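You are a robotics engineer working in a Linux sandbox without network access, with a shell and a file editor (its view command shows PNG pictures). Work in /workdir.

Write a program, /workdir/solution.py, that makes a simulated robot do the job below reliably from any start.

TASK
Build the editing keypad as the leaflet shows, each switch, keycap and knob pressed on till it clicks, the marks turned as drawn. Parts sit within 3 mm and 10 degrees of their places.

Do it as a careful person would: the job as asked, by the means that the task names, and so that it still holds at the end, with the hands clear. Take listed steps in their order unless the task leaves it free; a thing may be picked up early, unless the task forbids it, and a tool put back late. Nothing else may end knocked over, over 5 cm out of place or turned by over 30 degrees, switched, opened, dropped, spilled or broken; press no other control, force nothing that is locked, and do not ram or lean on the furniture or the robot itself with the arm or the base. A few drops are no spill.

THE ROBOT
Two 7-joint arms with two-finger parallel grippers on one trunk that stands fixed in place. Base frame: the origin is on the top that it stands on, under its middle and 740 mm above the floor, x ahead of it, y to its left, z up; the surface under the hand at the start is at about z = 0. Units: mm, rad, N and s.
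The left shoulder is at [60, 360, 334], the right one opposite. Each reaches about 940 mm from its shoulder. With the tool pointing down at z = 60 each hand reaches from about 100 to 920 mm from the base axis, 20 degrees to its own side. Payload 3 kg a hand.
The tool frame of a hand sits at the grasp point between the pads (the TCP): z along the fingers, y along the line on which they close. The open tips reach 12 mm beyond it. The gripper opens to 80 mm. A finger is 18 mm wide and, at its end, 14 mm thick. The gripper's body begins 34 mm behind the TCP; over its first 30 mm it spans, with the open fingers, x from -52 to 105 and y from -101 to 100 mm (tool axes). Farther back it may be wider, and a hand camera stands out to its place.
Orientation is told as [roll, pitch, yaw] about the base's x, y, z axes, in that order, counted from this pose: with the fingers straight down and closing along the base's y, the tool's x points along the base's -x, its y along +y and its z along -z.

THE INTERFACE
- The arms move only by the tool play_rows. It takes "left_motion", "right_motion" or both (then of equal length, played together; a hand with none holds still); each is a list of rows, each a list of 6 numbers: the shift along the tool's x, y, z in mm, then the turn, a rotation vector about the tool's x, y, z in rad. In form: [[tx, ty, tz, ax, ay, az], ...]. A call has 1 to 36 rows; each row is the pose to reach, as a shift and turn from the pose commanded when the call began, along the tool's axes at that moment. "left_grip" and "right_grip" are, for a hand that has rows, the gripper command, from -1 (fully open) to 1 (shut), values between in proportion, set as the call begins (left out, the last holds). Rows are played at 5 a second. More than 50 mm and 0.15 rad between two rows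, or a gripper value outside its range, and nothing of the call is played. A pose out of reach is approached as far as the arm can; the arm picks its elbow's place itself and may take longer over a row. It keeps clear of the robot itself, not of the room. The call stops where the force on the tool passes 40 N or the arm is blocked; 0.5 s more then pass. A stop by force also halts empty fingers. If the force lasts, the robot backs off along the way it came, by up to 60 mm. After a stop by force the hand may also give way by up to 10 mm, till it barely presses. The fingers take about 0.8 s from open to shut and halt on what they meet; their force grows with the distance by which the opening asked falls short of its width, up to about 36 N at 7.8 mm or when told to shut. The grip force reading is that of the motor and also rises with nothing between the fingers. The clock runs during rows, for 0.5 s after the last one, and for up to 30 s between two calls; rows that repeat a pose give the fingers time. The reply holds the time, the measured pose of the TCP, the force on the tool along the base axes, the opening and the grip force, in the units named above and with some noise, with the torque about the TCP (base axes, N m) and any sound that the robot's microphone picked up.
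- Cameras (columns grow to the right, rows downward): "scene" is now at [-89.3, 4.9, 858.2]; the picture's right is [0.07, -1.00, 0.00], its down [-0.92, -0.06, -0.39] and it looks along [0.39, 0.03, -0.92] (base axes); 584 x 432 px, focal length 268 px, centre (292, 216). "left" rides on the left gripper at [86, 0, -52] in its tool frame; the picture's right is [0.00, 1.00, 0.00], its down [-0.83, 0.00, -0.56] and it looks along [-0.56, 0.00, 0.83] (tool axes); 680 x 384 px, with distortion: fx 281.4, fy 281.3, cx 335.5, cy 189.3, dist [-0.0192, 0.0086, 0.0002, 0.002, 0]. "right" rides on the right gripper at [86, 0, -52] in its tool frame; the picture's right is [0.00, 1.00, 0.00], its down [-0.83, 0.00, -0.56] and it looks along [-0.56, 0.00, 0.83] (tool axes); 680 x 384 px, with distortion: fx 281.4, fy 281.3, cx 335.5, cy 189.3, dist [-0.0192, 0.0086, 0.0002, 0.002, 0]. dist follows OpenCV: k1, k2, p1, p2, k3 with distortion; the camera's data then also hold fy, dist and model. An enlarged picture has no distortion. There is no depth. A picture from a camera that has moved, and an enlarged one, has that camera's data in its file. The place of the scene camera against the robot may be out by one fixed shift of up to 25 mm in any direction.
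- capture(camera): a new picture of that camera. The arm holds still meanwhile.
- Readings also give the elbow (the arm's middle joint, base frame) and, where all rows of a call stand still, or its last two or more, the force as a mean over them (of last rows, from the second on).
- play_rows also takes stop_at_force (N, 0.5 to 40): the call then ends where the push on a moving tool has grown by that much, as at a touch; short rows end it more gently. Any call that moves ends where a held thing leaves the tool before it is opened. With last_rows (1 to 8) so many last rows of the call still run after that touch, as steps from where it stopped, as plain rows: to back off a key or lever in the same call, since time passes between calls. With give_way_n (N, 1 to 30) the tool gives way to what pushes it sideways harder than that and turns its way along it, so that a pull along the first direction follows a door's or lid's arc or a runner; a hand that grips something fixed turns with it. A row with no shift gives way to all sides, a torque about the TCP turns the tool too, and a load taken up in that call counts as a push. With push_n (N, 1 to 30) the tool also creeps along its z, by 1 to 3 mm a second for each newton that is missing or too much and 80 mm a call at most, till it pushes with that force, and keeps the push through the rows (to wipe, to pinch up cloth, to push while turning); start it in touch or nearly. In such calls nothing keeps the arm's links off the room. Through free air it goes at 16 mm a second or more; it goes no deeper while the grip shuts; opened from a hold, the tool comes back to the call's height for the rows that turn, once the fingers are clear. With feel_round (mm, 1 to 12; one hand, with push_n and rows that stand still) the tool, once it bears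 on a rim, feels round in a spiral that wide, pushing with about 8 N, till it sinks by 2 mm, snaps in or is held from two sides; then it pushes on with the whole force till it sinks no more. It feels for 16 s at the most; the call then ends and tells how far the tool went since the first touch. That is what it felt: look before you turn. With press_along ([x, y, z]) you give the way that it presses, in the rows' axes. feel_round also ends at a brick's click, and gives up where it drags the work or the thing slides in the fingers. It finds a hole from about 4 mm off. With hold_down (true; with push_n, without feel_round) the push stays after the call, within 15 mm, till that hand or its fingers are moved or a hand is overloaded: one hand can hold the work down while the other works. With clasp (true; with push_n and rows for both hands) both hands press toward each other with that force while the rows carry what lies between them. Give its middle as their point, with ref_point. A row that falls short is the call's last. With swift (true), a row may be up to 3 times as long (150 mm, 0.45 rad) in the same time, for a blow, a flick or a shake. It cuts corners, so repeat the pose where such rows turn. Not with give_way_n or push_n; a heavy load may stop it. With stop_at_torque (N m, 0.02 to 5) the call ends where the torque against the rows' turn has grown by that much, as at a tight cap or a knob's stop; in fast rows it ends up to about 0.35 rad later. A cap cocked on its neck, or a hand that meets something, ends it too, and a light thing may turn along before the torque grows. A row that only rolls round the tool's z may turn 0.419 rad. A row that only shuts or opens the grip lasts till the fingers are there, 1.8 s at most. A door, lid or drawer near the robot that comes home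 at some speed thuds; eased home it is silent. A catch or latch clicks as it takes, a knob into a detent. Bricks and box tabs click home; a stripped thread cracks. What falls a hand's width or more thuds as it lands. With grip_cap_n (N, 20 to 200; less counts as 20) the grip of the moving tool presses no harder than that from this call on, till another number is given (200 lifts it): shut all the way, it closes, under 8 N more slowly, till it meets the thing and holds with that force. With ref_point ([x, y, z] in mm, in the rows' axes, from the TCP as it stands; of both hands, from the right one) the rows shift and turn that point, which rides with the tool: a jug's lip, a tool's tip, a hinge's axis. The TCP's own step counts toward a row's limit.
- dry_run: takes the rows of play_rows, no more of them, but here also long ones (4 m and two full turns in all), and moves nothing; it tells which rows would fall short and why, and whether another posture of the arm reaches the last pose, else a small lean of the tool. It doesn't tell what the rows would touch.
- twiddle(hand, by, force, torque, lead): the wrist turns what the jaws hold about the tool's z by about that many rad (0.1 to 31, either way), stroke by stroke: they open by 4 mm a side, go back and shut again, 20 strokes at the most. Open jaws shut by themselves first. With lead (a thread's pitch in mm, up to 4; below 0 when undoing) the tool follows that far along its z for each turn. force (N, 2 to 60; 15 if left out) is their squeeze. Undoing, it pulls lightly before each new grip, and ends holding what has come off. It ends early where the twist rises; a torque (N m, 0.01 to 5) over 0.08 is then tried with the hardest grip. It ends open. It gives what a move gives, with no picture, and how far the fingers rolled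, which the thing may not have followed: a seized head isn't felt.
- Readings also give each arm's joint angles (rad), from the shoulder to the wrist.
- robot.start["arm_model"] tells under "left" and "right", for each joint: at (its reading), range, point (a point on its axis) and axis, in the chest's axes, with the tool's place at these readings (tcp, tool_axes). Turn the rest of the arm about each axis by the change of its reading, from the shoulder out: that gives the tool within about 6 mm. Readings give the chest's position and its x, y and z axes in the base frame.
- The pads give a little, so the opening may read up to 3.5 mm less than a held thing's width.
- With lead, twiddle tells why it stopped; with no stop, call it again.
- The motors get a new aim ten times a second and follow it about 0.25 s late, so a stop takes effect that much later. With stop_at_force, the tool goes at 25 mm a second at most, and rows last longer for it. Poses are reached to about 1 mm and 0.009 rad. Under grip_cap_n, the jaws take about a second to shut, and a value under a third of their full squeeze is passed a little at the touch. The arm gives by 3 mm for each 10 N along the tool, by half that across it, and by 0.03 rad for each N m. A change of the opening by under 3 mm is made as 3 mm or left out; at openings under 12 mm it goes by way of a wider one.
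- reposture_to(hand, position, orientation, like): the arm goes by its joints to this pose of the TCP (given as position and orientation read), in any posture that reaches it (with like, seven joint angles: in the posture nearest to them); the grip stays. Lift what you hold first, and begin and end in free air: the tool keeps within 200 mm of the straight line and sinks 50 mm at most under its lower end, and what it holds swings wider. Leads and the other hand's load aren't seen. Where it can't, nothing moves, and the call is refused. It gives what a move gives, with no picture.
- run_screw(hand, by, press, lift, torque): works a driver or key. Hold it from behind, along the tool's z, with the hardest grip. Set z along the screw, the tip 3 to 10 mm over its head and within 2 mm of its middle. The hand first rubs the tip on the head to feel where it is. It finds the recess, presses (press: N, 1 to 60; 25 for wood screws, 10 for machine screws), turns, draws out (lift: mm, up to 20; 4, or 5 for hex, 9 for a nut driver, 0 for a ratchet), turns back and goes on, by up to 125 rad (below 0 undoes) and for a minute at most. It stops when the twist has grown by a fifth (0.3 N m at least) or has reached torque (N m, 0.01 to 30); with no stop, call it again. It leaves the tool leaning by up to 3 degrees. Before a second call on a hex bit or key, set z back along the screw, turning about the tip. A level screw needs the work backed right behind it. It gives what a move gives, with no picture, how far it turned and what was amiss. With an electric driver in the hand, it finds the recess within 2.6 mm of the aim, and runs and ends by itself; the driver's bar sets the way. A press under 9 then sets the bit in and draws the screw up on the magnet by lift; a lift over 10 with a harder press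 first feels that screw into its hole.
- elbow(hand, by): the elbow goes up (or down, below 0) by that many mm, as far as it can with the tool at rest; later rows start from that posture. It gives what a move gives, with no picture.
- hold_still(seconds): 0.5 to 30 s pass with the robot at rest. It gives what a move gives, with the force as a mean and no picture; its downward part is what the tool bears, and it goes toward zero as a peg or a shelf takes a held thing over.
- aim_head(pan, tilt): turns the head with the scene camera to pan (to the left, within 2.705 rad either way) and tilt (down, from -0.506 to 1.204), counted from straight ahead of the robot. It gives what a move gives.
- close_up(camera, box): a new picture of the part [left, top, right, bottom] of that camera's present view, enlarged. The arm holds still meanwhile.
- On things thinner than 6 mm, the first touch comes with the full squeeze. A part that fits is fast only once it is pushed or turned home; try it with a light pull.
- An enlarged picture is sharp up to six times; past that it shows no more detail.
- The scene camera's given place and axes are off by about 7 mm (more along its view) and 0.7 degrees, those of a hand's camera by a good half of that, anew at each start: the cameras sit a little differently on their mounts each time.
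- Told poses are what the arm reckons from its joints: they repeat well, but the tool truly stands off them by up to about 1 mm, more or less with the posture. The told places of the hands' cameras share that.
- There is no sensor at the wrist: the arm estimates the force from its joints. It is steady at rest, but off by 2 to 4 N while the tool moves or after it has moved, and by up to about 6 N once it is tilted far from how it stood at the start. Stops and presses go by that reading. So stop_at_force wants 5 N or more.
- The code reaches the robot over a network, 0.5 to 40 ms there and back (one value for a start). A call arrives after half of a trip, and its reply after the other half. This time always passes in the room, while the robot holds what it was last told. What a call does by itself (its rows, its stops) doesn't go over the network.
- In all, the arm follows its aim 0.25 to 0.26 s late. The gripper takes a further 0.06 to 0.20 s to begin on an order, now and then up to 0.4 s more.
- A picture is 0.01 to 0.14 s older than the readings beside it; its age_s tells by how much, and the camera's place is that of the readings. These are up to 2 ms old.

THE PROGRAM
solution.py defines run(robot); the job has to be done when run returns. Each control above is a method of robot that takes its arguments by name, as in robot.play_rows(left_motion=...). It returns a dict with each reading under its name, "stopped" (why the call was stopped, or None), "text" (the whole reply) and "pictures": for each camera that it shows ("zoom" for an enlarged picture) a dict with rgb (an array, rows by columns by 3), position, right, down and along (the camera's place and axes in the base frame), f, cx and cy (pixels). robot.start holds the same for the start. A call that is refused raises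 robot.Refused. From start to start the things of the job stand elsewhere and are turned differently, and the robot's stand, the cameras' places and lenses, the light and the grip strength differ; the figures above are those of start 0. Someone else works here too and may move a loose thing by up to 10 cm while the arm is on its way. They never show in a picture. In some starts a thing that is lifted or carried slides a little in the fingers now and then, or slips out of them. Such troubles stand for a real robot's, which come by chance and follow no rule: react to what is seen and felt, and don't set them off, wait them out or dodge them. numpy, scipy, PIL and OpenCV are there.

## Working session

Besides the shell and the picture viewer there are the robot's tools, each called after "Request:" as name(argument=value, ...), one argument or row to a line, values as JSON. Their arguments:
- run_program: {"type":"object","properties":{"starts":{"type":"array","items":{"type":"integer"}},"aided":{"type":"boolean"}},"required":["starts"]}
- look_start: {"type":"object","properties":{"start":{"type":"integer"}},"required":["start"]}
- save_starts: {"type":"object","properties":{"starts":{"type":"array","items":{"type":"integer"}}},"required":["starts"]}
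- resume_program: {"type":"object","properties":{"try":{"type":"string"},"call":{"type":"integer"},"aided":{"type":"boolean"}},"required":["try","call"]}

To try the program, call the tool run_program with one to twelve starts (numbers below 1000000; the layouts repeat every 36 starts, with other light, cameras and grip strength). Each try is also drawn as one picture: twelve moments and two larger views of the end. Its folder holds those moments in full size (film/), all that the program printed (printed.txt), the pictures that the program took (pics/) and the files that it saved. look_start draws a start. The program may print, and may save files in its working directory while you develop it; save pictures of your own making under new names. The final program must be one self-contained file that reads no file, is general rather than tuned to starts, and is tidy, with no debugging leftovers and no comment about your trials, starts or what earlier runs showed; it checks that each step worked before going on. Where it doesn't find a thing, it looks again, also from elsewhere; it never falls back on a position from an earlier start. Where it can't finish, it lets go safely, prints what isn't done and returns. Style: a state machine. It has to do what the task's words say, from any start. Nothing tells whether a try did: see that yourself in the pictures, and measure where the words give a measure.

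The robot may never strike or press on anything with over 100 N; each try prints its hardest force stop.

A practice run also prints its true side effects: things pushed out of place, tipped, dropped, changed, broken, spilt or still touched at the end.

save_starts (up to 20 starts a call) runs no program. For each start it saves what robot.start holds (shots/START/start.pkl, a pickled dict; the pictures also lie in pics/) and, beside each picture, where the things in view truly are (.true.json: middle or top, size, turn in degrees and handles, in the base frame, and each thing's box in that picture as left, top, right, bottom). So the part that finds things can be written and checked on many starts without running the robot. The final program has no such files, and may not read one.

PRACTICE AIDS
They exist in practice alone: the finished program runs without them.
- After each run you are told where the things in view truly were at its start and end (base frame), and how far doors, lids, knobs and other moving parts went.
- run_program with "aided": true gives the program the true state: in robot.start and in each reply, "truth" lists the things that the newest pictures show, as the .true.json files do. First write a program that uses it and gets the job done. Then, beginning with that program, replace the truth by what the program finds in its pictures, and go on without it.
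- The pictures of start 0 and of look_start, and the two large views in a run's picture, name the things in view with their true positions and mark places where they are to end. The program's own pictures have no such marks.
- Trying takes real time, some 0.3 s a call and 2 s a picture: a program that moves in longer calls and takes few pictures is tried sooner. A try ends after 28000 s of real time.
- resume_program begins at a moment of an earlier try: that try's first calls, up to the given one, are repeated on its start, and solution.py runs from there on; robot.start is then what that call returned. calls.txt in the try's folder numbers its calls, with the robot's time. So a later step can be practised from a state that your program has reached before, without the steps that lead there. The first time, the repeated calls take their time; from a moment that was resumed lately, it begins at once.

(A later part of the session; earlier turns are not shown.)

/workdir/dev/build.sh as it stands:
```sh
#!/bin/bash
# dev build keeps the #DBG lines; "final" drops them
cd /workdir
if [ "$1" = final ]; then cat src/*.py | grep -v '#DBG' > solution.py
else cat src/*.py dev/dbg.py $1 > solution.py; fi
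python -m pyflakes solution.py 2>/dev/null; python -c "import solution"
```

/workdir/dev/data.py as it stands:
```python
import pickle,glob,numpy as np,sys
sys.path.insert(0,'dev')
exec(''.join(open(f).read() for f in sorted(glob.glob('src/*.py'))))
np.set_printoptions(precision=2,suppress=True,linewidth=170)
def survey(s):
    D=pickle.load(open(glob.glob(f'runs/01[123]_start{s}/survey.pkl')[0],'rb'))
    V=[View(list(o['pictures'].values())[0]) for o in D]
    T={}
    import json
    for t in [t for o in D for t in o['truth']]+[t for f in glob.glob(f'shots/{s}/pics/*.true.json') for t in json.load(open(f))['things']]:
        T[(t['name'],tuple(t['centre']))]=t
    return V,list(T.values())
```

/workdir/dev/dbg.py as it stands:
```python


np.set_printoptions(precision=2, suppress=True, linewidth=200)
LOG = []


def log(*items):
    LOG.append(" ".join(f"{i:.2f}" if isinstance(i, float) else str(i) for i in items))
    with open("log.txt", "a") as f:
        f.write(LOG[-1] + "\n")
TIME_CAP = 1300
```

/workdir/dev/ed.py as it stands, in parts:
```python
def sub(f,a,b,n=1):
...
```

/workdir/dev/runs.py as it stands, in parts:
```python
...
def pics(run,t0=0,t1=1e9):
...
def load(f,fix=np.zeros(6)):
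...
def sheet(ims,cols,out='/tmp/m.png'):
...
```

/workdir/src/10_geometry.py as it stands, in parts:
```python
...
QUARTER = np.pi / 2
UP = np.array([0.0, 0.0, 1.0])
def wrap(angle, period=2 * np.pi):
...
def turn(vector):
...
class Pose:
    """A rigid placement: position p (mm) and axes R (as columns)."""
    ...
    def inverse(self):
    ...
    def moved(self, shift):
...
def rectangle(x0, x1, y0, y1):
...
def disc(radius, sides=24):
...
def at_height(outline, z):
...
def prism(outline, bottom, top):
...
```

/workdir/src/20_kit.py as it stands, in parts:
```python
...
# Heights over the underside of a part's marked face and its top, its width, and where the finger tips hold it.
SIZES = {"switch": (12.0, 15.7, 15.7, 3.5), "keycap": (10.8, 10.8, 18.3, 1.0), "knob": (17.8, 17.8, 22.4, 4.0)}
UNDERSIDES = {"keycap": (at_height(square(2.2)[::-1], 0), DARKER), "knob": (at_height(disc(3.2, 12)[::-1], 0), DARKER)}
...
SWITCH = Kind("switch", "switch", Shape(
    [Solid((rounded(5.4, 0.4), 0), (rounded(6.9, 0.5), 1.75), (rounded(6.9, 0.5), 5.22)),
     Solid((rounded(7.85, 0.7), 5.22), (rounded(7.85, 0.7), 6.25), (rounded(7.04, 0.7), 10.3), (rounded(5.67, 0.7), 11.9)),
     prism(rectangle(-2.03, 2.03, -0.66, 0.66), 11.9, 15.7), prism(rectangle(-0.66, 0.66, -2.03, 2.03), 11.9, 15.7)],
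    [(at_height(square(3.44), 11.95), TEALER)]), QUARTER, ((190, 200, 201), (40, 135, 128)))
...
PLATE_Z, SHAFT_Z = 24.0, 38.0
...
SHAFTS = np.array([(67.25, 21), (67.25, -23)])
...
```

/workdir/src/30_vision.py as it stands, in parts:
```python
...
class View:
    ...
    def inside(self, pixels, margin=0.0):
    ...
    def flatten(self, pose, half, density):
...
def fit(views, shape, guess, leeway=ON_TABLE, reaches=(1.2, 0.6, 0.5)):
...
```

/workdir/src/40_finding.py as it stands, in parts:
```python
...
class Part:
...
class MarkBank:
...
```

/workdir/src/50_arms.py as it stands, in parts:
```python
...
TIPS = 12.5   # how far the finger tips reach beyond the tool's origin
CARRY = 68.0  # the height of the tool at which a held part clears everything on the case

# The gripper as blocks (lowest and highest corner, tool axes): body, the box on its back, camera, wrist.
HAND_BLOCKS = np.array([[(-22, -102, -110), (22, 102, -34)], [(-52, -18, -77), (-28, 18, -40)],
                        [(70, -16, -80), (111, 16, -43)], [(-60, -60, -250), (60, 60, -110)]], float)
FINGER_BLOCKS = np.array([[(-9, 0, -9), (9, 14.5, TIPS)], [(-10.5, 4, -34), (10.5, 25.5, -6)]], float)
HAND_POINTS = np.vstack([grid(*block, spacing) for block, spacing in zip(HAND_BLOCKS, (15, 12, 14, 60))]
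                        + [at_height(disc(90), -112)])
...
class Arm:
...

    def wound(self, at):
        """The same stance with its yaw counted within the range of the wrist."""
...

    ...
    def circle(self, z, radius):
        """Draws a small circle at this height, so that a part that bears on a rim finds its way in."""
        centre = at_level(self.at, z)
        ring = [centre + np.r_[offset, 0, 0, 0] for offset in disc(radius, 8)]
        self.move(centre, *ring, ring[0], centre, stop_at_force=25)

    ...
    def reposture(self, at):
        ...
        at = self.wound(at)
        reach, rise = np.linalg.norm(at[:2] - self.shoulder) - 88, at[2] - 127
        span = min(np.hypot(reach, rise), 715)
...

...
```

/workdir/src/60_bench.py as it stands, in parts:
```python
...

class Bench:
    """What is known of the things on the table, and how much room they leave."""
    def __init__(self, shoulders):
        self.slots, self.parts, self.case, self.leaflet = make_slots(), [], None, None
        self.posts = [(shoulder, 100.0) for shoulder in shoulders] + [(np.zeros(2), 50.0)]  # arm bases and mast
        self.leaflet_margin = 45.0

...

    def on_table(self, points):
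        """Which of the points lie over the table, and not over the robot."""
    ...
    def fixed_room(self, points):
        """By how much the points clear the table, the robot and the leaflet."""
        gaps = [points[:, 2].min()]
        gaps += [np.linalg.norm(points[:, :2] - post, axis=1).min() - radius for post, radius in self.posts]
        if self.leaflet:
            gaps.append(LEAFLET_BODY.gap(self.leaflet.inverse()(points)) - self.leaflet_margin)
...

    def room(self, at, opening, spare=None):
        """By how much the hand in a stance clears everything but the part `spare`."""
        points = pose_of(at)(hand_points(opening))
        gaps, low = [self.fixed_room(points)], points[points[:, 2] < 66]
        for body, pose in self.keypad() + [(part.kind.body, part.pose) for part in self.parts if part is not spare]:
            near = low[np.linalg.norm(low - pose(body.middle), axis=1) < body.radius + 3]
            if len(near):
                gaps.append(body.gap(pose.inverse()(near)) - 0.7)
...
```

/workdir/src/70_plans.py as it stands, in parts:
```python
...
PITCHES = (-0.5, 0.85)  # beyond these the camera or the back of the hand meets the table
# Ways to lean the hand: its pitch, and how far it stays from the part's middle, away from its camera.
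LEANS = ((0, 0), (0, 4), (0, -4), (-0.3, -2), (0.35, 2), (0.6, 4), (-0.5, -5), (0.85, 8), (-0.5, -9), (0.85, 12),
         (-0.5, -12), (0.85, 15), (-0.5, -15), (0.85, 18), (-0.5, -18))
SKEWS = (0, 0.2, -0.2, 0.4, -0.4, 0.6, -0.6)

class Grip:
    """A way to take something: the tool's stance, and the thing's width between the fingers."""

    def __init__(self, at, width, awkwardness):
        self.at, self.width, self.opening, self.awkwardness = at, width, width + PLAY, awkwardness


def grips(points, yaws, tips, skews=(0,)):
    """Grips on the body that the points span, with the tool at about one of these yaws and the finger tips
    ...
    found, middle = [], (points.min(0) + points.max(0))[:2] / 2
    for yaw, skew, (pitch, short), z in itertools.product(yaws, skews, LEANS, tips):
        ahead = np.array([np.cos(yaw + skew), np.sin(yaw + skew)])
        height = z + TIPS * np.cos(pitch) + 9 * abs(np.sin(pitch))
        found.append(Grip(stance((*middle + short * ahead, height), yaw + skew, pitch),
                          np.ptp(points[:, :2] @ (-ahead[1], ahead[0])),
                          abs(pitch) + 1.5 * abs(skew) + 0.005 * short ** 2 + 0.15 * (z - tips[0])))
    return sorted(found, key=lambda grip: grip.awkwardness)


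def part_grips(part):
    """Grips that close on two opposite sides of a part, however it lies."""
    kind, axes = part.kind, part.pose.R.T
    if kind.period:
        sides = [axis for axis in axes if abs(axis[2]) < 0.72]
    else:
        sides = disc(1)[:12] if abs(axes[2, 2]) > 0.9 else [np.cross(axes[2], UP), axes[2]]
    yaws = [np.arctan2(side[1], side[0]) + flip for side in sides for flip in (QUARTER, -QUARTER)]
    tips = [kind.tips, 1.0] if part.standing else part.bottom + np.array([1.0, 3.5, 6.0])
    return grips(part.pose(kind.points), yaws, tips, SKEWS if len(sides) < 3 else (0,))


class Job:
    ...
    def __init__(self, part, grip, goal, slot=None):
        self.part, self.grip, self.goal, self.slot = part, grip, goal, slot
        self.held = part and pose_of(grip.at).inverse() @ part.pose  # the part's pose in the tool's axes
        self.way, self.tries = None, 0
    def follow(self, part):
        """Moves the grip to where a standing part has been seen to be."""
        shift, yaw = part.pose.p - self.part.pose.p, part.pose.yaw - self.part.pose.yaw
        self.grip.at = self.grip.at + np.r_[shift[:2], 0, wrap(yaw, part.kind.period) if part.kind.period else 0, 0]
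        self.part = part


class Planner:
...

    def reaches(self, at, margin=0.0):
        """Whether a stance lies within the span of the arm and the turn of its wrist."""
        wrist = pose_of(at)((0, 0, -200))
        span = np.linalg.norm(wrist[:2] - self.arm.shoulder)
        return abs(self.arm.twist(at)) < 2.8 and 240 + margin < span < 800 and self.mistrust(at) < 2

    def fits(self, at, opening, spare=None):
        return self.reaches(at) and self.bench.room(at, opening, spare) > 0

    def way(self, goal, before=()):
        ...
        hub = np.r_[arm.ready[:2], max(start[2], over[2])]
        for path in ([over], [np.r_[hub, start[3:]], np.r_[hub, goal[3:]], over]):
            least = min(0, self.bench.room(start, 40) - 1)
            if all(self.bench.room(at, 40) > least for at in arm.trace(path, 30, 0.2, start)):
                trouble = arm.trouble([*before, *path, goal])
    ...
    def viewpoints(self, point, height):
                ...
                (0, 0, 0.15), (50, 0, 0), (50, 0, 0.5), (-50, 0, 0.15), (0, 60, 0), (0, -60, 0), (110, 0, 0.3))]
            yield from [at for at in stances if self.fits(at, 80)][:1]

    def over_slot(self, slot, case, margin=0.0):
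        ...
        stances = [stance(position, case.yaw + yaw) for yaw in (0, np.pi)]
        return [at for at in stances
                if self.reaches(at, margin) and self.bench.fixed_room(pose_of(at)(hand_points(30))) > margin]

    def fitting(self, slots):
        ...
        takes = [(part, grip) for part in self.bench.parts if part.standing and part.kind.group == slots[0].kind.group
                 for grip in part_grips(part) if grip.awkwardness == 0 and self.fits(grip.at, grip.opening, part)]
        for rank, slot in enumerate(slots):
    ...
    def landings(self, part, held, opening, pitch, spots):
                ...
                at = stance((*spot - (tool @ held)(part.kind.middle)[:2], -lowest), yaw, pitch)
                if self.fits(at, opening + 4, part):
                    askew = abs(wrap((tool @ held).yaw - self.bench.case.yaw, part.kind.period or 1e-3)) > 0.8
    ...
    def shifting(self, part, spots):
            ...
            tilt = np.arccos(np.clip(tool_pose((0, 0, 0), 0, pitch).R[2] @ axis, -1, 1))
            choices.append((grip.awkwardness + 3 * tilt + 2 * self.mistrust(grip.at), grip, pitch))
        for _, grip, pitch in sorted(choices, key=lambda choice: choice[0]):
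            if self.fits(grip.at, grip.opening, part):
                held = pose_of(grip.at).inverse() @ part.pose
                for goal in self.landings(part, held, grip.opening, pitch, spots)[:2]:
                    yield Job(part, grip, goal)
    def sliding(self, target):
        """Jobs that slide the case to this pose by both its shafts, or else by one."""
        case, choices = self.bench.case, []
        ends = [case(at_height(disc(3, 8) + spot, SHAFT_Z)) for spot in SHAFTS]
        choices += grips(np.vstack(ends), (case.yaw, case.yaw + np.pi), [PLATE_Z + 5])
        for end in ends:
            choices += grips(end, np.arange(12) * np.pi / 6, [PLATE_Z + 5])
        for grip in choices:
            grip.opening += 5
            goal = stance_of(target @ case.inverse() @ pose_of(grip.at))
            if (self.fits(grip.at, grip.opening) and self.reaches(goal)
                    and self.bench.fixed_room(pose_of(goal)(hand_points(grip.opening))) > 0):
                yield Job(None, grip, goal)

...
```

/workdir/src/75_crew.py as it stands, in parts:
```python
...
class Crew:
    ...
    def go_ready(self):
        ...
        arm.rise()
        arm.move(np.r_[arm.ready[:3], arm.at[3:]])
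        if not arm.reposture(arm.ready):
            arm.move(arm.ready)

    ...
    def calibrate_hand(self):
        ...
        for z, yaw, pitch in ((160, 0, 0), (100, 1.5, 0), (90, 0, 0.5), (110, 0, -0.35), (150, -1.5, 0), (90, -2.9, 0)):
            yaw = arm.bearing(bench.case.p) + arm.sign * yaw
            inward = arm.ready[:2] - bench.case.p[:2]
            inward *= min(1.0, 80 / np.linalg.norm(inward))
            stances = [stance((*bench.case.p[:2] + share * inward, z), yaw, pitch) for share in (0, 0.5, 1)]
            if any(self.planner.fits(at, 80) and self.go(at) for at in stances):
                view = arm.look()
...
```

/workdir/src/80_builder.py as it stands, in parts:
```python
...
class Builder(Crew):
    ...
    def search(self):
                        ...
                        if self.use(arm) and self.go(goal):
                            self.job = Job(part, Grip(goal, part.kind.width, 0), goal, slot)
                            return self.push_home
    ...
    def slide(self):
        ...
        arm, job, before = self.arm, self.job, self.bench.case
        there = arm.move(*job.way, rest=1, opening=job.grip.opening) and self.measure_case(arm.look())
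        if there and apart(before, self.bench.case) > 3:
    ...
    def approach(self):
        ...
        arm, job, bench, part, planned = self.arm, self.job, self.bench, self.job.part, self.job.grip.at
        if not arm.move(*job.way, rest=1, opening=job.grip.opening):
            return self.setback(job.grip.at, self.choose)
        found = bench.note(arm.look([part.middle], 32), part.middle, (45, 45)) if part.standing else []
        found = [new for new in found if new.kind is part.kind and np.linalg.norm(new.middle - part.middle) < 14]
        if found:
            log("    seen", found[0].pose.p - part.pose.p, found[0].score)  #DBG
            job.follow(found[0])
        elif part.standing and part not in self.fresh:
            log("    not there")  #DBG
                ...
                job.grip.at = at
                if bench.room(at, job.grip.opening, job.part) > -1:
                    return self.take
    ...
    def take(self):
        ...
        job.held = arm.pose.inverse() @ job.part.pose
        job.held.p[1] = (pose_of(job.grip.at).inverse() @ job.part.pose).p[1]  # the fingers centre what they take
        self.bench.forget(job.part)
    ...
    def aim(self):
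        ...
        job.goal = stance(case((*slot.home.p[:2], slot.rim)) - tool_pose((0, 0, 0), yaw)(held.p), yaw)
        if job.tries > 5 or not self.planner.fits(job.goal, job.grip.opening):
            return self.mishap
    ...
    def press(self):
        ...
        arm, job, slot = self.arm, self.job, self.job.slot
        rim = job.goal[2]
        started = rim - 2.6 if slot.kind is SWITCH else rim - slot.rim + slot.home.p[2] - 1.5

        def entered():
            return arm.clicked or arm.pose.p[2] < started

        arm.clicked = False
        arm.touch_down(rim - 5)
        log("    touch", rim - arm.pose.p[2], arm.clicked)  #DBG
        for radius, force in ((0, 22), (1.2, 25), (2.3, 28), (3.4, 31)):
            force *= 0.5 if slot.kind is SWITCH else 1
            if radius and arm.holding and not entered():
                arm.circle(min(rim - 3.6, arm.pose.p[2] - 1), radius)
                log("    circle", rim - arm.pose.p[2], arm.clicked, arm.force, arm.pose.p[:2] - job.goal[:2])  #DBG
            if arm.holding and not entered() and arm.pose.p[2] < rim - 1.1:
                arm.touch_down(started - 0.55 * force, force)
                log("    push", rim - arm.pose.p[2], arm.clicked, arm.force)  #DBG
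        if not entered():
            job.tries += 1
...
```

View /tmp/m.png

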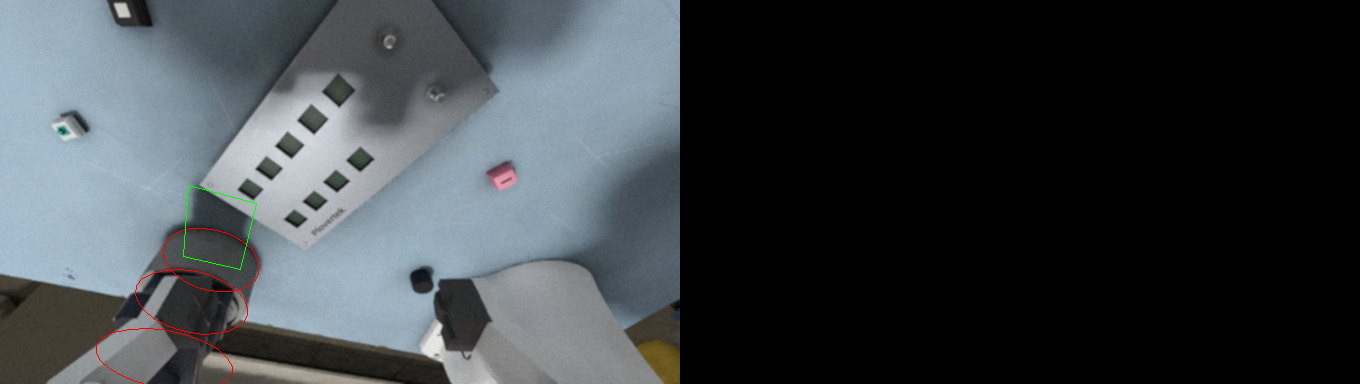

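```bash
cd /workdir && cat dev/ed.py && cat > /tmp/e.py <<'E'
import sys; sys.path.insert(0,'dev')
from ed import sub
# ---- arms
sub('50_','''                        [(70, -16, -80), (111, 16, -43)], [(-60, -60, -250), (60, 60, -110)]], float)''',
'''                        [(70, -16, -80), (94, 16, -43)], [(94, -16, -80), (107, 16, -54)],
                        [(-60, -60, -250), (60, 60, -110)]], float)''')
sub('50_','(15, 12, 14, 60)','(15, 12, 14, 14, 60)')
sub('50_','''    def wound(self, at):''','''    def strain(self, at):
        """By how much a stance brings the wrist nearer to the shoulder than the elbow folds."""
        x, y, z = pose_of(at).inverse()((*self.shoulder, SHOULDER_Z))
        return 214 - np.hypot(z + WRIST_BACK, np.hypot(x, y) - WRIST_ASIDE)

    def porch(self, bearing, yaw, z):
        """A stance at this bearing from the shoulder in which the arm is free to swing round."""
        return stance((*self.shoulder + 330 * np.array([np.cos(bearing), np.sin(bearing)]), z), yaw)

    def wound(self, at):''')
sub('50_','''CARRY = 68.0  # the height of the tool at which a held part clears everything on the case
''','''CARRY = 68.0  # the height of the tool at which a held part clears everything on the case
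SHOULDER_Z, WRIST_BACK, WRIST_ASIDE = 334.0, 207.0, 88.0  # the wrist's middle lies behind the tool and off its axis
''')
sub('50_','reach, rise = np.linalg.norm(at[:2] - self.shoulder) - 88, at[2] - 127','reach, rise = np.linalg.norm(at[:2] - self.shoulder) - WRIST_ASIDE, at[2] + WRIST_BACK - SHOULDER_Z')
sub('50_','''        """Draws a small circle at this height, so that a part that bears on a rim finds its way in."""
        centre = at_level(self.at, z)
        ring = [centre + np.r_[offset, 0, 0, 0] for offset in disc(radius, 8)]
        self.move(centre, *ring, ring[0], centre, stop_at_force=25)''','''        """Sinks toward this height and draws a small circle, so that a part that bears on a rim finds its way in."""
        centre = at_level(self.at, z)
        ring = [centre + np.r_[offset, 0, 0, 0] for offset in disc(radius, 8) if radius]
        self.move(centre, *ring, *ring[:1], centre, step=1.0, stop_at_force=28)''')
# ---- bench
sub('60_','''class Bench:''','''ARM_FOOT = prism(np.vstack([disc(75), rectangle(-155, 9, -96, 96)]), -1, SHOULDER_Z)
MAST = prism(disc(52), -1, 800)


class Bench:''')
sub('60_','''        self.posts = [(shoulder, 100.0) for shoulder in shoulders] + [(np.zeros(2), 50.0)]  # arm bases and mast
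''','''        self.feet = [(ARM_FOOT, np.r_[shoulder, 0]) for shoulder in shoulders] + [(MAST, np.zeros(3))]
        # The robot keeps the body of a hand, though not its fingers, this far from its bases and its mast.
        self.posts = [(shoulder, 100.0) for shoulder in shoulders] + [(np.zeros(2), 50.0)]
''')
sub('60_','''        gaps = [points[:, 2].min()]
        gaps += [np.linalg.norm(points[:, :2] - post, axis=1).min() - radius for post, radius in self.posts]
''','''        gaps = [points[:, 2].min()] + [foot.gap(points - place) for foot, place in self.feet]
''')
sub('60_','''    def room(self, at, opening, spare=None):
        """By how much the hand in a stance clears everything but the part `spare`."""
        points = pose_of(at)(hand_points(opening))
        gaps, low = [self.fixed_room(points)], points[points[:, 2] < 66]
''','''    def hand_room(self, at, opening):
        """By how much the hand in a stance clears the table, the robot and the leaflet."""
        points = pose_of(at)(hand_points(opening))
        body = points[:len(HAND_POINTS), :2]
        gap = min(np.linalg.norm(body - post, axis=1).min() - radius for post, radius in self.posts)
        return min(gap, self.fixed_room(points)) if gap > 0 else gap

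    def room(self, at, opening, spare=None):
        """By how much the hand in a stance clears everything but the part `spare`."""
        points = pose_of(at)(hand_points(opening))
        gaps, low = [self.hand_room(at, opening)], points[points[:, 2] < 66]
''')
sub('60_','''            near = low[np.linalg.norm(low - pose(body.middle), axis=1) < body.radius + 3]
            if len(near):''','''            near = low[np.linalg.norm(low - pose(body.middle), axis=1) < body.radius + 3] if gaps[0] > -1 else ()
            if len(near):''')
# ---- plans
sub('70_','''# Ways to lean the hand: its pitch, and how far it stays from the part's middle, away from its camera.
LEANS = ((0, 0), (0, 4), (0, -4), (-0.3, -2), (0.35, 2), (0.6, 4), (-0.5, -5), (0.85, 8), (-0.5, -9), (0.85, 12),
         (-0.5, -12), (0.85, 15), (-0.5, -15), (0.85, 18), (-0.5, -18))
''','''# Ways to lean the hand: its pitch; how far it stays from the part's middle, away from its camera; and how far
# it stays to one side, as a share of what the open fingers allow, so that one of them sweeps the part in.
LEANS = [(pitch, short, 0) for pitch, short in ((0, 0), (0, 4), (0, -4), (-0.3, -2), (0.35, 2), (0.6, 4))]
LEANS += [(pitch, short, side) for pitch, short in ((-0.5, -4), (-0.5, -7), (-0.6, -8), (0.85, 6), (0.85, 10))
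          for side in (0, 0.5, -0.5, 1, -1)]
''')
sub('70_','''    """A way to take something: the tool's stance, and the thing's width between the fingers."""

    def __init__(self, at, width, awkwardness):
        self.at, self.width, self.opening, self.awkwardness = at, width, width + PLAY, awkwardness


def grips(points, yaws, tips, skews=(0,)):''','''    """A way to take something: the tool's stance, the thing's width between the fingers, and how far it lies
    from their middle. They open to `gape` to take it, and to `opening` to let it go."""

    def __init__(self, at, width, aside=0.0, awkwardness=0.0):
        self.at, self.width, self.aside, self.awkwardness = at, width, aside, awkwardness
        self.opening, self.gape = width + PLAY, width + PLAY + 2 * abs(aside)

    def holding(self, pose):
        """Where a thing that lies at this pose will be in the tool's axes once the fingers have shut."""
        return (pose_of(self.at).inverse() @ pose).moved((0, -self.aside, 0))


def grips(points, yaws, tips, skews=(0,), leans=LEANS):''')
sub('70_','''    for yaw, skew, (pitch, short), z in itertools.product(yaws, skews, LEANS, tips):
        ahead = np.array([np.cos(yaw + skew), np.sin(yaw + skew)])
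        height = z + TIPS * np.cos(pitch) + 9 * abs(np.sin(pitch))
        found.append(Grip(stance((*middle + short * ahead, height), yaw + skew, pitch),
                          np.ptp(points[:, :2] @ (-ahead[1], ahead[0])),
                          abs(pitch) + 1.5 * abs(skew) + 0.005 * short ** 2 + 0.15 * (z - tips[0])))
    return sorted(found, key=lambda grip: grip.awkwardness)


def part_grips(part):
    """Grips that close on two opposite sides of a part, however it lies."""
    kind, axes = part.kind, part.pose.R.T
    if kind.period:
        sides = [axis for axis in axes if abs(axis[2]) < 0.72]
    else:
        sides = disc(1)[:12] if abs(axes[2, 2]) > 0.9 else [np.cross(axes[2], UP), axes[2]]
    yaws = [np.arctan2(side[1], side[0]) + flip for side in sides for flip in (QUARTER, -QUARTER)]
    tips = [kind.tips, 1.0] if part.standing else part.bottom + np.array([1.0, 3.5, 6.0])
    return grips(part.pose(kind.points), yaws, tips, SKEWS if len(sides) < 3 else (0,))
''','''    for yaw, skew in itertools.product(yaws, skews):
        ahead, across = turn((0, 0, yaw + skew))[:2, :2].T
        width = np.ptp(points[:, :2] @ across)
        for (pitch, short, side), z in itertools.product(leans, tips):
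            aside, height = side * (80 - PLAY - width) / 2, z + TIPS * np.cos(pitch) + 9 * abs(np.sin(pitch))
            awkwardness = abs(pitch) + 2 * abs(skew) + 0.005 * short ** 2 + 0.5 * abs(side) + 0.15 * abs(z - tips[0])
            at = stance((*middle + short * ahead - aside * across, height), yaw + skew, pitch)
            found.append(Grip(at, width, aside, awkwardness))
    return sorted(found, key=lambda grip: grip.awkwardness)


def part_grips(part, plain=False):
    """Grips that close on two opposite sides of a part, however it lies; if `plain`, only upright, square ones."""
    kind, axes = part.kind, part.pose.R.T
    if kind.period:
        sides = [axis for axis in axes if abs(axis[2]) < 0.72]
    else:
        sides = disc(1)[:12] if abs(axes[2, 2]) > 0.9 else [np.cross(axes[2], UP), axes[2]]
    yaws = [np.arctan2(side[1], side[0]) + flip for side in sides for flip in (QUARTER, -QUARTER)]
    if plain:
        return grips(part.pose(kind.points), yaws, [kind.tips], leans=LEANS[:1])
    tips = [kind.tips, 1.0 if kind.tips > 2 else 3.0] if part.standing else part.bottom + np.array([1.2, 3.5, 6.0])
    return grips(part.pose(kind.points), yaws, tips, SKEWS if len(sides) < 3 else (0,))
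''')
sub('70_','''        self.held = part and pose_of(grip.at).inverse() @ part.pose  # the part's pose in the tool's axes''','''        self.held = part and grip.holding(part.pose)''')
sub('70_','''        shift, yaw = part.pose.p - self.part.pose.p, part.pose.yaw - self.part.pose.yaw
        self.grip.at = self.grip.at + np.r_[shift[:2], 0, wrap(yaw, part.kind.period) if part.kind.period else 0, 0]
''','''        shift, yaw = part.pose.p - self.part.pose.p, part.pose.yaw - self.part.pose.yaw
        yaw = wrap(yaw, part.kind.period) if part.kind.period and self.slot else 0
        self.grip.at = self.grip.at + np.r_[shift[:2], 0, yaw, 0]
''')
sub('70_','''    def reaches(self, at, margin=0.0):
        """Whether a stance lies within the span of the arm and the turn of its wrist."""
        wrist = pose_of(at)((0, 0, -200))
        span = np.linalg.norm(wrist[:2] - self.arm.shoulder)
        return abs(self.arm.twist(at)) < 2.8 and 240 + margin < span < 800 and self.mistrust(at) < 2

    def fits(self, at, opening, spare=None):
        return self.reaches(at) and self.bench.room(at, opening, spare) > 0
''','''    def reaches(self, at, strain=55.0):
        """Whether a stance lies within the span of the arm and the turn of its wrist, with at most this strain."""
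        span = np.linalg.norm(pose_of(at)((0, 0, -WRIST_BACK))[:2] - self.arm.shoulder)
        return (span < 800 and abs(self.arm.twist(at)) < 2.75 and self.arm.strain(hover(at)) < strain
                and self.mistrust(at) < 2)

    def fits(self, at, opening, spare=None, strain=55.0):
        return self.reaches(at, strain) and self.bench.room(at, opening, spare) > 0

    def easiest(self, stances):
        """Those of the stances that the open hand fits in; first the ones that don't strain the arm."""
        return sorted((at for at in stances if self.fits(at, 80)), key=lambda at: max(0, self.arm.strain(at)))
''')
sub('70_','''        for path in ([over], [np.r_[hub, start[3:]], np.r_[hub, goal[3:]], over]):
            least = min(0, self.bench.room(start, 40) - 1)
            if all(self.bench.room(at, 40) > least for at in arm.trace(path, 30, 0.2, start)):''','''        swing = np.linspace(*[(arm.bearing(at), arm.wound(at)[3]) for at in (start, over)], 5)
        paths = [[over], [np.r_[hub, start[3:]], np.r_[hub, goal[3:]], over],
                 [arm.porch(bearing, yaw, 150) for bearing, yaw in swing] + [over]]
        traces = [[start] + arm.trace(path, 30, 0.2, start) for path in paths]
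        least = min(0, self.bench.room(start, 40) - 1)
        for path, trace in sorted(zip(paths, traces), key=lambda pair: max(0, *map(arm.strain, pair[1])) // 15):
            if all(self.bench.room(at, 40) > least for at in trace):''')
sub('70_','''            yield from [at for at in stances if self.fits(at, 80)][:1]''','''            yield from self.easiest(stances)[:1]''')
sub('70_','''        return [at for at in stances
                if self.reaches(at, margin) and self.bench.fixed_room(pose_of(at)(hand_points(30))) > margin]''','''        return [at for at in stances if self.reaches(at, -margin) and self.bench.hand_room(at, 30) > margin]''')
sub('70_','''                 for grip in part_grips(part) if grip.awkwardness == 0 and self.fits(grip.at, grip.opening, part)]''',
'''                 for grip in part_grips(part, plain=True) if self.fits(grip.at, grip.gape, part, 15)]''')
sub('70_','''                if self.fits(at, opening + 4, part):''','''                if self.fits(at, opening + 4, part, 0):''')
sub('70_','''            choices.append((grip.awkwardness + 3 * tilt + 2 * self.mistrust(grip.at), grip, pitch))
        for _, grip, pitch in sorted(choices, key=lambda choice: choice[0]):
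            if self.fits(grip.at, grip.opening, part):
                held = pose_of(grip.at).inverse() @ part.pose
                for goal in self.landings(part, held, grip.opening, pitch, spots)[:2]:''','''            strain = max(0, self.arm.strain(hover(grip.at)))
            choices.append((grip.awkwardness + 3 * tilt + 2 * self.mistrust(grip.at) + strain / 30, grip, pitch))
        for _, grip, pitch in sorted(choices, key=lambda choice: choice[0]):
            if self.fits(grip.at, grip.gape, part):
                for goal in self.landings(part, grip.holding(part.pose), grip.opening, pitch, spots)[:2]:''')
sub('70_','''        case, choices = self.bench.case, []
        ends = [case(at_height(disc(3, 8) + spot, SHAFT_Z)) for spot in SHAFTS]
        choices += grips(np.vstack(ends), (case.yaw, case.yaw + np.pi), [PLATE_Z + 5])
        for end in ends:
            choices += grips(end, np.arange(12) * np.pi / 6, [PLATE_Z + 5])
        for grip in choices:
            grip.opening += 5
            goal = stance_of(target @ case.inverse() @ pose_of(grip.at))
            if (self.fits(grip.at, grip.opening) and self.reaches(goal)
                    and self.bench.fixed_room(pose_of(goal)(hand_points(grip.opening))) > 0):
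                yield Job(None, grip, goal)''','''        case, leans = self.bench.case, [lean for lean in LEANS if not lean[2]]
        ends = [case(at_height(disc(3, 8) + spot, SHAFT_Z)) for spot in SHAFTS]
        choices = grips(np.vstack(ends), (case.yaw, case.yaw + np.pi), [PLATE_Z + 5], leans=leans)
        for end in ends:
            choices += grips(end, np.arange(12) * np.pi / 6, [PLATE_Z + 5], leans=leans)
        for grip in choices:
            grip.opening = grip.gape = grip.gape + 5
            goal = stance_of(target @ case.inverse() @ pose_of(grip.at))
            if self.fits(grip.at, grip.gape) and self.reaches(goal) and self.bench.hand_room(goal, grip.gape) > 0:
                yield Job(None, grip, goal)''')
# ---- crew
sub('75_','''        arm.move(np.r_[arm.ready[:3], arm.at[3:]])
        if not arm.reposture(arm.ready):
            arm.move(arm.ready)''','''        if not (self.go(arm.ready) or self.go(arm.porch(arm.bearing(arm.at), arm.at[3], arm.ready[2]))):
            arm.rise(arm.ready[2])
        arm.reposture(arm.ready)''')
sub('75_','''            yaw = arm.bearing(bench.case.p) + arm.sign * yaw
            inward = arm.ready[:2] - bench.case.p[:2]
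            inward *= min(1.0, 80 / np.linalg.norm(inward))
            stances = [stance((*bench.case.p[:2] + share * inward, z), yaw, pitch) for share in (0, 0.5, 1)]
            if any(self.planner.fits(at, 80) and self.go(at) for at in stances):''','''            yaw = arm.bearing(bench.case.p) + arm.sign * yaw
            offsets = np.vstack([(0, 0), disc(45, 8), disc(90, 8)])
            stances = [stance((*bench.case.p[:2] + offset, z), yaw, pitch) for offset in offsets]
            if any(self.go(at) for at in self.planner.easiest(stances)[:3]):''')
# ---- builder
sub('80_','Job(part, Grip(goal, part.kind.width, 0), goal, slot)','Job(part, Grip(goal, part.kind.width), goal, slot)')
sub('80_','''        there = arm.move(*job.way, rest=1, opening=job.grip.opening) and''','''        there = arm.move(*job.way, rest=1, opening=job.grip.gape) and''')
sub('80_','''        if not arm.move(*job.way, rest=1, opening=job.grip.opening):
            return self.setback(job.grip.at, self.choose)
        found = bench.note(arm.look([part.middle], 32), part.middle, (45, 45)) if part.standing else []
        found = [new for new in found if new.kind is part.kind and np.linalg.norm(new.middle - part.middle) < 14]
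        if found:
            log("    seen", found[0].pose.p - part.pose.p, found[0].score)  #DBG
            job.follow(found[0])
''','''        if not arm.move(*job.way, rest=1, opening=job.grip.gape):
            return self.setback(job.grip.at, self.choose)
        found = part.standing and bench.recognise(arm.look([part.middle], 32), part)
        if found:
            log("    seen", found.pose.p - part.pose.p, found.score)  #DBG
            job.follow(found)
''')
sub('80_','if bench.room(at, job.grip.opening, job.part) > -1:','if bench.room(at, job.grip.gape, job.part) > -1:')
sub('60_','''    def on_table(self, points):''','''    def recognise(self, view, part):
        """A standing part as a view shows it now, or None if it is gone."""
        found = [new for new in self.note(view, part.middle, (45, 45))
                 if new.kind is part.kind and np.linalg.norm(new.middle - part.middle) < 14]
        if not found:
            pose, edges = fit([view], part.kind.shape, part.pose, reaches=(2.5, 1.2, 0.6, 0.5))
            found = [new for new in [Part(part.kind, pose, likeness(part.kind, pose, edges))] if new.score > 0.7]
            self.add(found)
        return found[0] if found else None

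    def on_table(self, points):''')
sub('80_','''        job.held.p[1] = (pose_of(job.grip.at).inverse() @ job.part.pose).p[1]  # the fingers centre what they take''','''        job.held.p[1] = job.grip.holding(job.part.pose).p[1]''')
sub('80_','''        if job.tries > 5 or not self.planner.fits(job.goal, job.grip.opening):''','''        if job.tries > 5 or self.bench.room(job.goal, job.grip.opening) < -0.5 or arm.trouble([job.goal]):''')
sub('80_','''        rim = job.goal[2]
        started = rim - 2.6 if slot.kind is SWITCH else rim - slot.rim + slot.home.p[2] - 1.5

        def entered():
            return arm.clicked or arm.pose.p[2] < started

        arm.clicked = False
        arm.touch_down(rim - 5)
        log("    touch", rim - arm.pose.p[2], arm.clicked)  #DBG
        for radius, force in ((0, 22), (1.2, 25), (2.3, 28), (3.4, 31)):
            force *= 0.5 if slot.kind is SWITCH else 1
            if radius and arm.holding and not entered():
                arm.circle(min(rim - 3.6, arm.pose.p[2] - 1), radius)
                log("    circle", rim - arm.pose.p[2], arm.clicked, arm.force, arm.pose.p[:2] - job.goal[:2])  #DBG
            if arm.holding and not entered() and arm.pose.p[2] < rim - 1.1:
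                arm.touch_down(started - 0.55 * force, force)
                log("    push", rim - arm.pose.p[2], arm.clicked, arm.force)  #DBG
''','''        rim, partly = job.goal[2], slot.kind is SWITCH
        depth = min(2.6, job.held.p[2] - TIPS - 0.6) if partly else slot.rim - slot.home.p[2] + 1.5

        def entered():
            return arm.clicked or arm.pose.p[2] < rim - depth

        arm.clicked = False
        arm.touch_down(rim - 5)
        log("    touch", rim - arm.pose.p[2], arm.clicked, depth)  #DBG
        for radius, force in ((0, 22), (1.2, 25), (2.3, 28), (3.4, 31)):
            if (radius or partly) and arm.holding and not entered():
                arm.circle(min(rim - min(depth + 2, 4), arm.pose.p[2] - 1), radius)
                log("    circle", rim - arm.pose.p[2], arm.clicked, arm.force, arm.pose.p[:2] - job.goal[:2])  #DBG
            if not partly and arm.holding and not entered() and arm.pose.p[2] < rim - 1.1:
                arm.touch_down(rim - depth - 0.55 * force, force)
                log("    push", rim - arm.pose.p[2], arm.clicked, arm.force)  #DBG
''')
sub('20_','"keycap": (10.8, 10.8, 18.3, 1.0)','"keycap": (10.8, 10.8, 18.3, 1.3)')
sub('20_','"switch": (12.0, 15.7, 15.7, 3.5)','"switch": (12.0, 15.7, 15.7, 3.8)')
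E
python /tmp/e.py && dev/build.sh && python dev/show.py 024_start6 0 360 200 | grep -v "^ x\|case \[\|odd" | cut -c1-420 | head -40
```

```text
def sub(f,a,b,n=1):
    f=[g for g in __import__('glob').glob('/workdir/src/*.py') if f in g][0]
    s=open(f).read(); assert s.count(a)>=1,(f,a)
    assert n==0 or s.count(a)==1,(f,a,s.count(a))
    open(f,'w').write(s.replace(a,b))
clear_view 0.00
find_case 7.10
 agreed [0.03, 0.81, 0.01, 0.0, 0.26]
 agreed [1.0, 1.0, 0.82, 0.81, 0.93]
 fix left 5 [ 1.44 -2.33 -1.81] [-0.04 -0.2 0.07] [255.23 173.32 0.63] -91.22 0.02
find_case 64.60
 agreed [1.0, 1.0, 0.99, 0.99, 0.99, 0.94]
 fix right 6 [-1.14 2.68 -0.04] [-0.24 -0. 0.27] [255.53 173.56 0.24] -91.37 0.03
 agreed [0.98]
 scene [-8.48 -0.92 1.97] [-0.07 -0.16 0.45] leaflet [501.62 159.18 0. ] 2.20
survey 100.40
 parts [('green', 168, -23), ('knob', 174, 118), ('pink ', 131, 153), ('switc', 179, 166), ('switc', 141, 258), ('orang', 297, -107), ('purpl', 237, -20), ('yello', 239, 25), ('switc', 361, 79), ('kno
choose 100.40
search 100.40
choose 127.70
search 127.70
 suspects [(0.2, 320, 448, 8), (0.1, 312, 272, 8), (0.09, 240, 404, 8), (0.07, 200, 484, 8), (0.07, 120, 496, 8), (0.07, 324, 344, 8)]
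 examined [320. 448. 8.] [326. 448. -1.] [('black keycap', ([316.77, 447.25, 4.12]), -6.6, 63, 0.24)]
 suspects [(0.21, 219, 241, 34), (0.19, 211, 221, 34), (0.18, 191, 269, 8), (0.18, 263, 253, 34), (0.17, 211, 217, 34), (0.17, 219, 213, 34)]
 examined [219.36 241.43 34. ] [210.36 253.43 19. ] [('black keycap', ([214.91, 259.85, 24.6 ]), 13.7, 32, 0.59)]
 examined [211.36 221.43 34. ] [211.36 221.43 19. ] [('black keycap', ([217.9 , 221.09, 28.76]), 18.1, 55, 0.46)]
 examined [191.36 269.43 8. ] [212.36 248.43 23. ] [('black keycap', ([214.21, 239.71, 27.75]), 21.7, 3, 0.4)]
 examined [263.36 253.43 34. ] [275.36 262.43 55. ] [('black keycap', ([273.32, 256.26, 63.87]), 53.7, 127, 0.37)]
 parts [('green', 168, -23), ('knob', 174, 118), ('pink ', 131, 153), ('switc', 179, 166), ('switc', 141, 258), ('orang', 297, -107), ('purpl', 237, -20), ('yello', 239, 25), ('knob', 389, 132), ('swi
 suspects [(0.21, 320, 444, 8), (0.21, 321, 445, 8), (0.17, -12, -449, 8), (0.16, 11, -457, 8), (0.16, 158, 405, 8), (0.15, 157, 405, 8)]
 suspects [(0.19, 320, 448, 8), (0.1, 128, 516, 8), (0.08, 200, 484, 8), (0.07, 324, 384, 8), (0.07, 320, 344, 8), (0.06, 232, 408, 8)]
 suspects [(0.12, 210, 254, 34), (0.11, 90, 446, 8), (0.09, 286, 342, 8), (0.08, 234, 390, 8), (0.06, 202, 482, 8), (0.06, 146, 270, 8)]
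 suspects [(0.19, 317, 450, 8), (0.11, 317, 338, 8), (0.1, 449, 422, 8), (0.1, 313, 270, 8), (0.06, 389, 334, 8), (0.05, 249, 394, 8)]
 suspects []
 suspects [(0.19, 321, 452, 8), (0.1, 453, 424, 8), (0.05, 377, 540, 8)]
 suspects []
 suspects [(0.16, 210, 220, 34), (0.14, 210, 248, 34), (0.12, 186, 124, 8), (0.11, 222, 160, 34), (0.09, 306, 332, 8), (0.07, 298, 260, 34)]
choose 353.80
 JOB left switch [344.47 350.01 16. -1.01 0. ] -> switch 1 [278.34 244.83 40.22 -1.59 0. ] 1
approach 353.80
 seen [-0.48 -1.39 0. ] 0.99
take 359.20
 creep [-0.69 -0.22 -0.6 ] [ 0.06 -0. -0.11]
 gripped -0.50 14.60
```

```bash
cd /workdir && cat > /tmp/a.py <<'E'
exec(open('/workdir/dev/runs.py').read())
run='024_start6'
l=[l for l in open(f'runs/{run}/log.txt') if l.split()[:1]==['scene']][0]
n=[float(v) for v in re.findall(r'-?\d+\.?\d*',l)]; fix=np.r_[n[:3],np.radians(n[3:6])]
distinct=lambda p:p
ims=[]
for f in pics(run,93,101):
    v=load(f,fix)
    c=np.array([393,131,5.])
    if v.focal[0]>1000 and v.inside(v.project(c),5):
        P=find_parts(v,c,(20,20)); print(f,v.project(c),[(p.kind.name,p.pose.p,round(p.score,2)) for p in P])
        ims.append(cv2.resize(cv2.getRectSubPix(cv2.imread(f),(100,100),tuple(map(float,v.project(c)))),(400,400),interpolation=cv2.INTER_CUBIC))
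        image,seen=v.flatten(Pose((*c[:2],11)),30,1.5); print(MARKS.scan(image,seen)[:3])
sheet(ims,3)
E
python /tmp/a.py
```

```text
runs/024_start6/pics/104_zoom.png [379.01  25.22] [('black keycap', array([396.26, 131.96,  -0.  ]), 1.0)]
[[  0.9   50.    46.   101.  ]
 [  0.9   50.    46.   100.  ]
 [  0.87  50.    47.   100.  ]]
runs/024_start6/pics/107_zoom.png [381.45  26.66] [('black keycap', array([396.36, 131.96,  -0.  ]), 1.0)]
[[  0.89  50.    46.   101.  ]
 [  0.89  50.    46.   100.  ]
 [  0.87  50.    47.   101.  ]]
runs/024_start6/pics/109_zoom.png [426.69 259.32] [('black keycap', array([396.34, 131.98,  -0.  ]), 1.0)]
[[  0.9   50.    46.   101.  ]
 [  0.89  50.    46.   100.  ]
 [  0.88  50.    47.   100.  ]]
```

View /tmp/m.png

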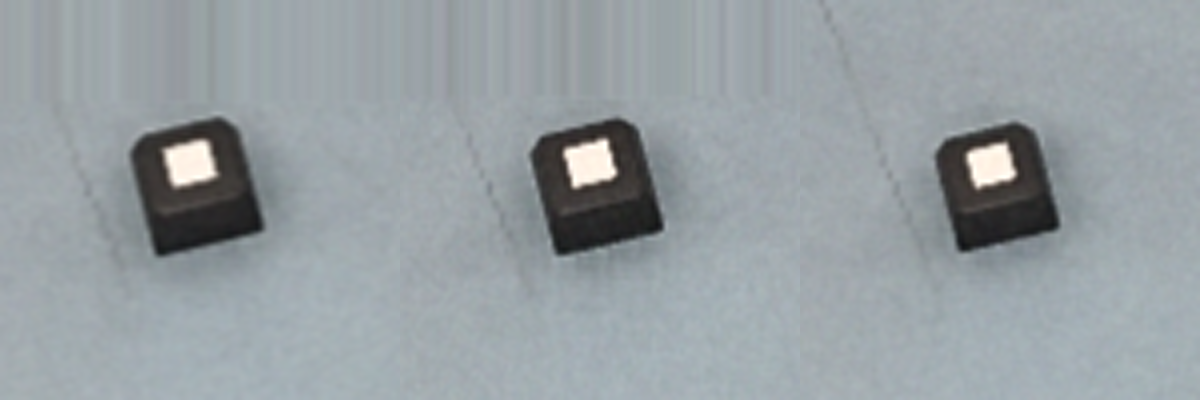

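```bash
cd /workdir && cat > /tmp/e.py <<'E'
import sys; sys.path.insert(0,'dev')
from ed import sub
sub('40_','''    return distinct([part for part in parts if part.score > 0.62])''','''    return distinct([part for part in parts
                     if part.score > 0.62 and view.inside(view.project(part.pose(part.kind.points))).all()])''')
E
python /tmp/e.py && dev/build.sh && cat > /tmp/a.py <<'E'
exec(open('/workdir/dev/runs.py').read())
run='024_start6'
l=[l for l in open(f'runs/{run}/log.txt') if l.split()[:1]==['scene']][0]
n=[float(v) for v in re.findall(r'-?\d+\.?\d*',l)]; fix=np.r_[n[:3],np.radians(n[3:6])]
for f in pics(run,100.3,100.5):
    v=load(f,fix)
    if v.focal[0]>1000:
        P=[p for p in find_parts(v,*footprint(v)) if np.linalg.norm(p.pose.p-(393,131,0))<20]
        if P: print(f,[(p.kind.name,p.pose.p,round(p.score,2)) for p in P])
E
python /tmp/a.py
```

```text
runs/024_start6/pics/104_zoom.png [('black keycap', array([396.26, 131.97,  -0.  ]), 1.0)]
```

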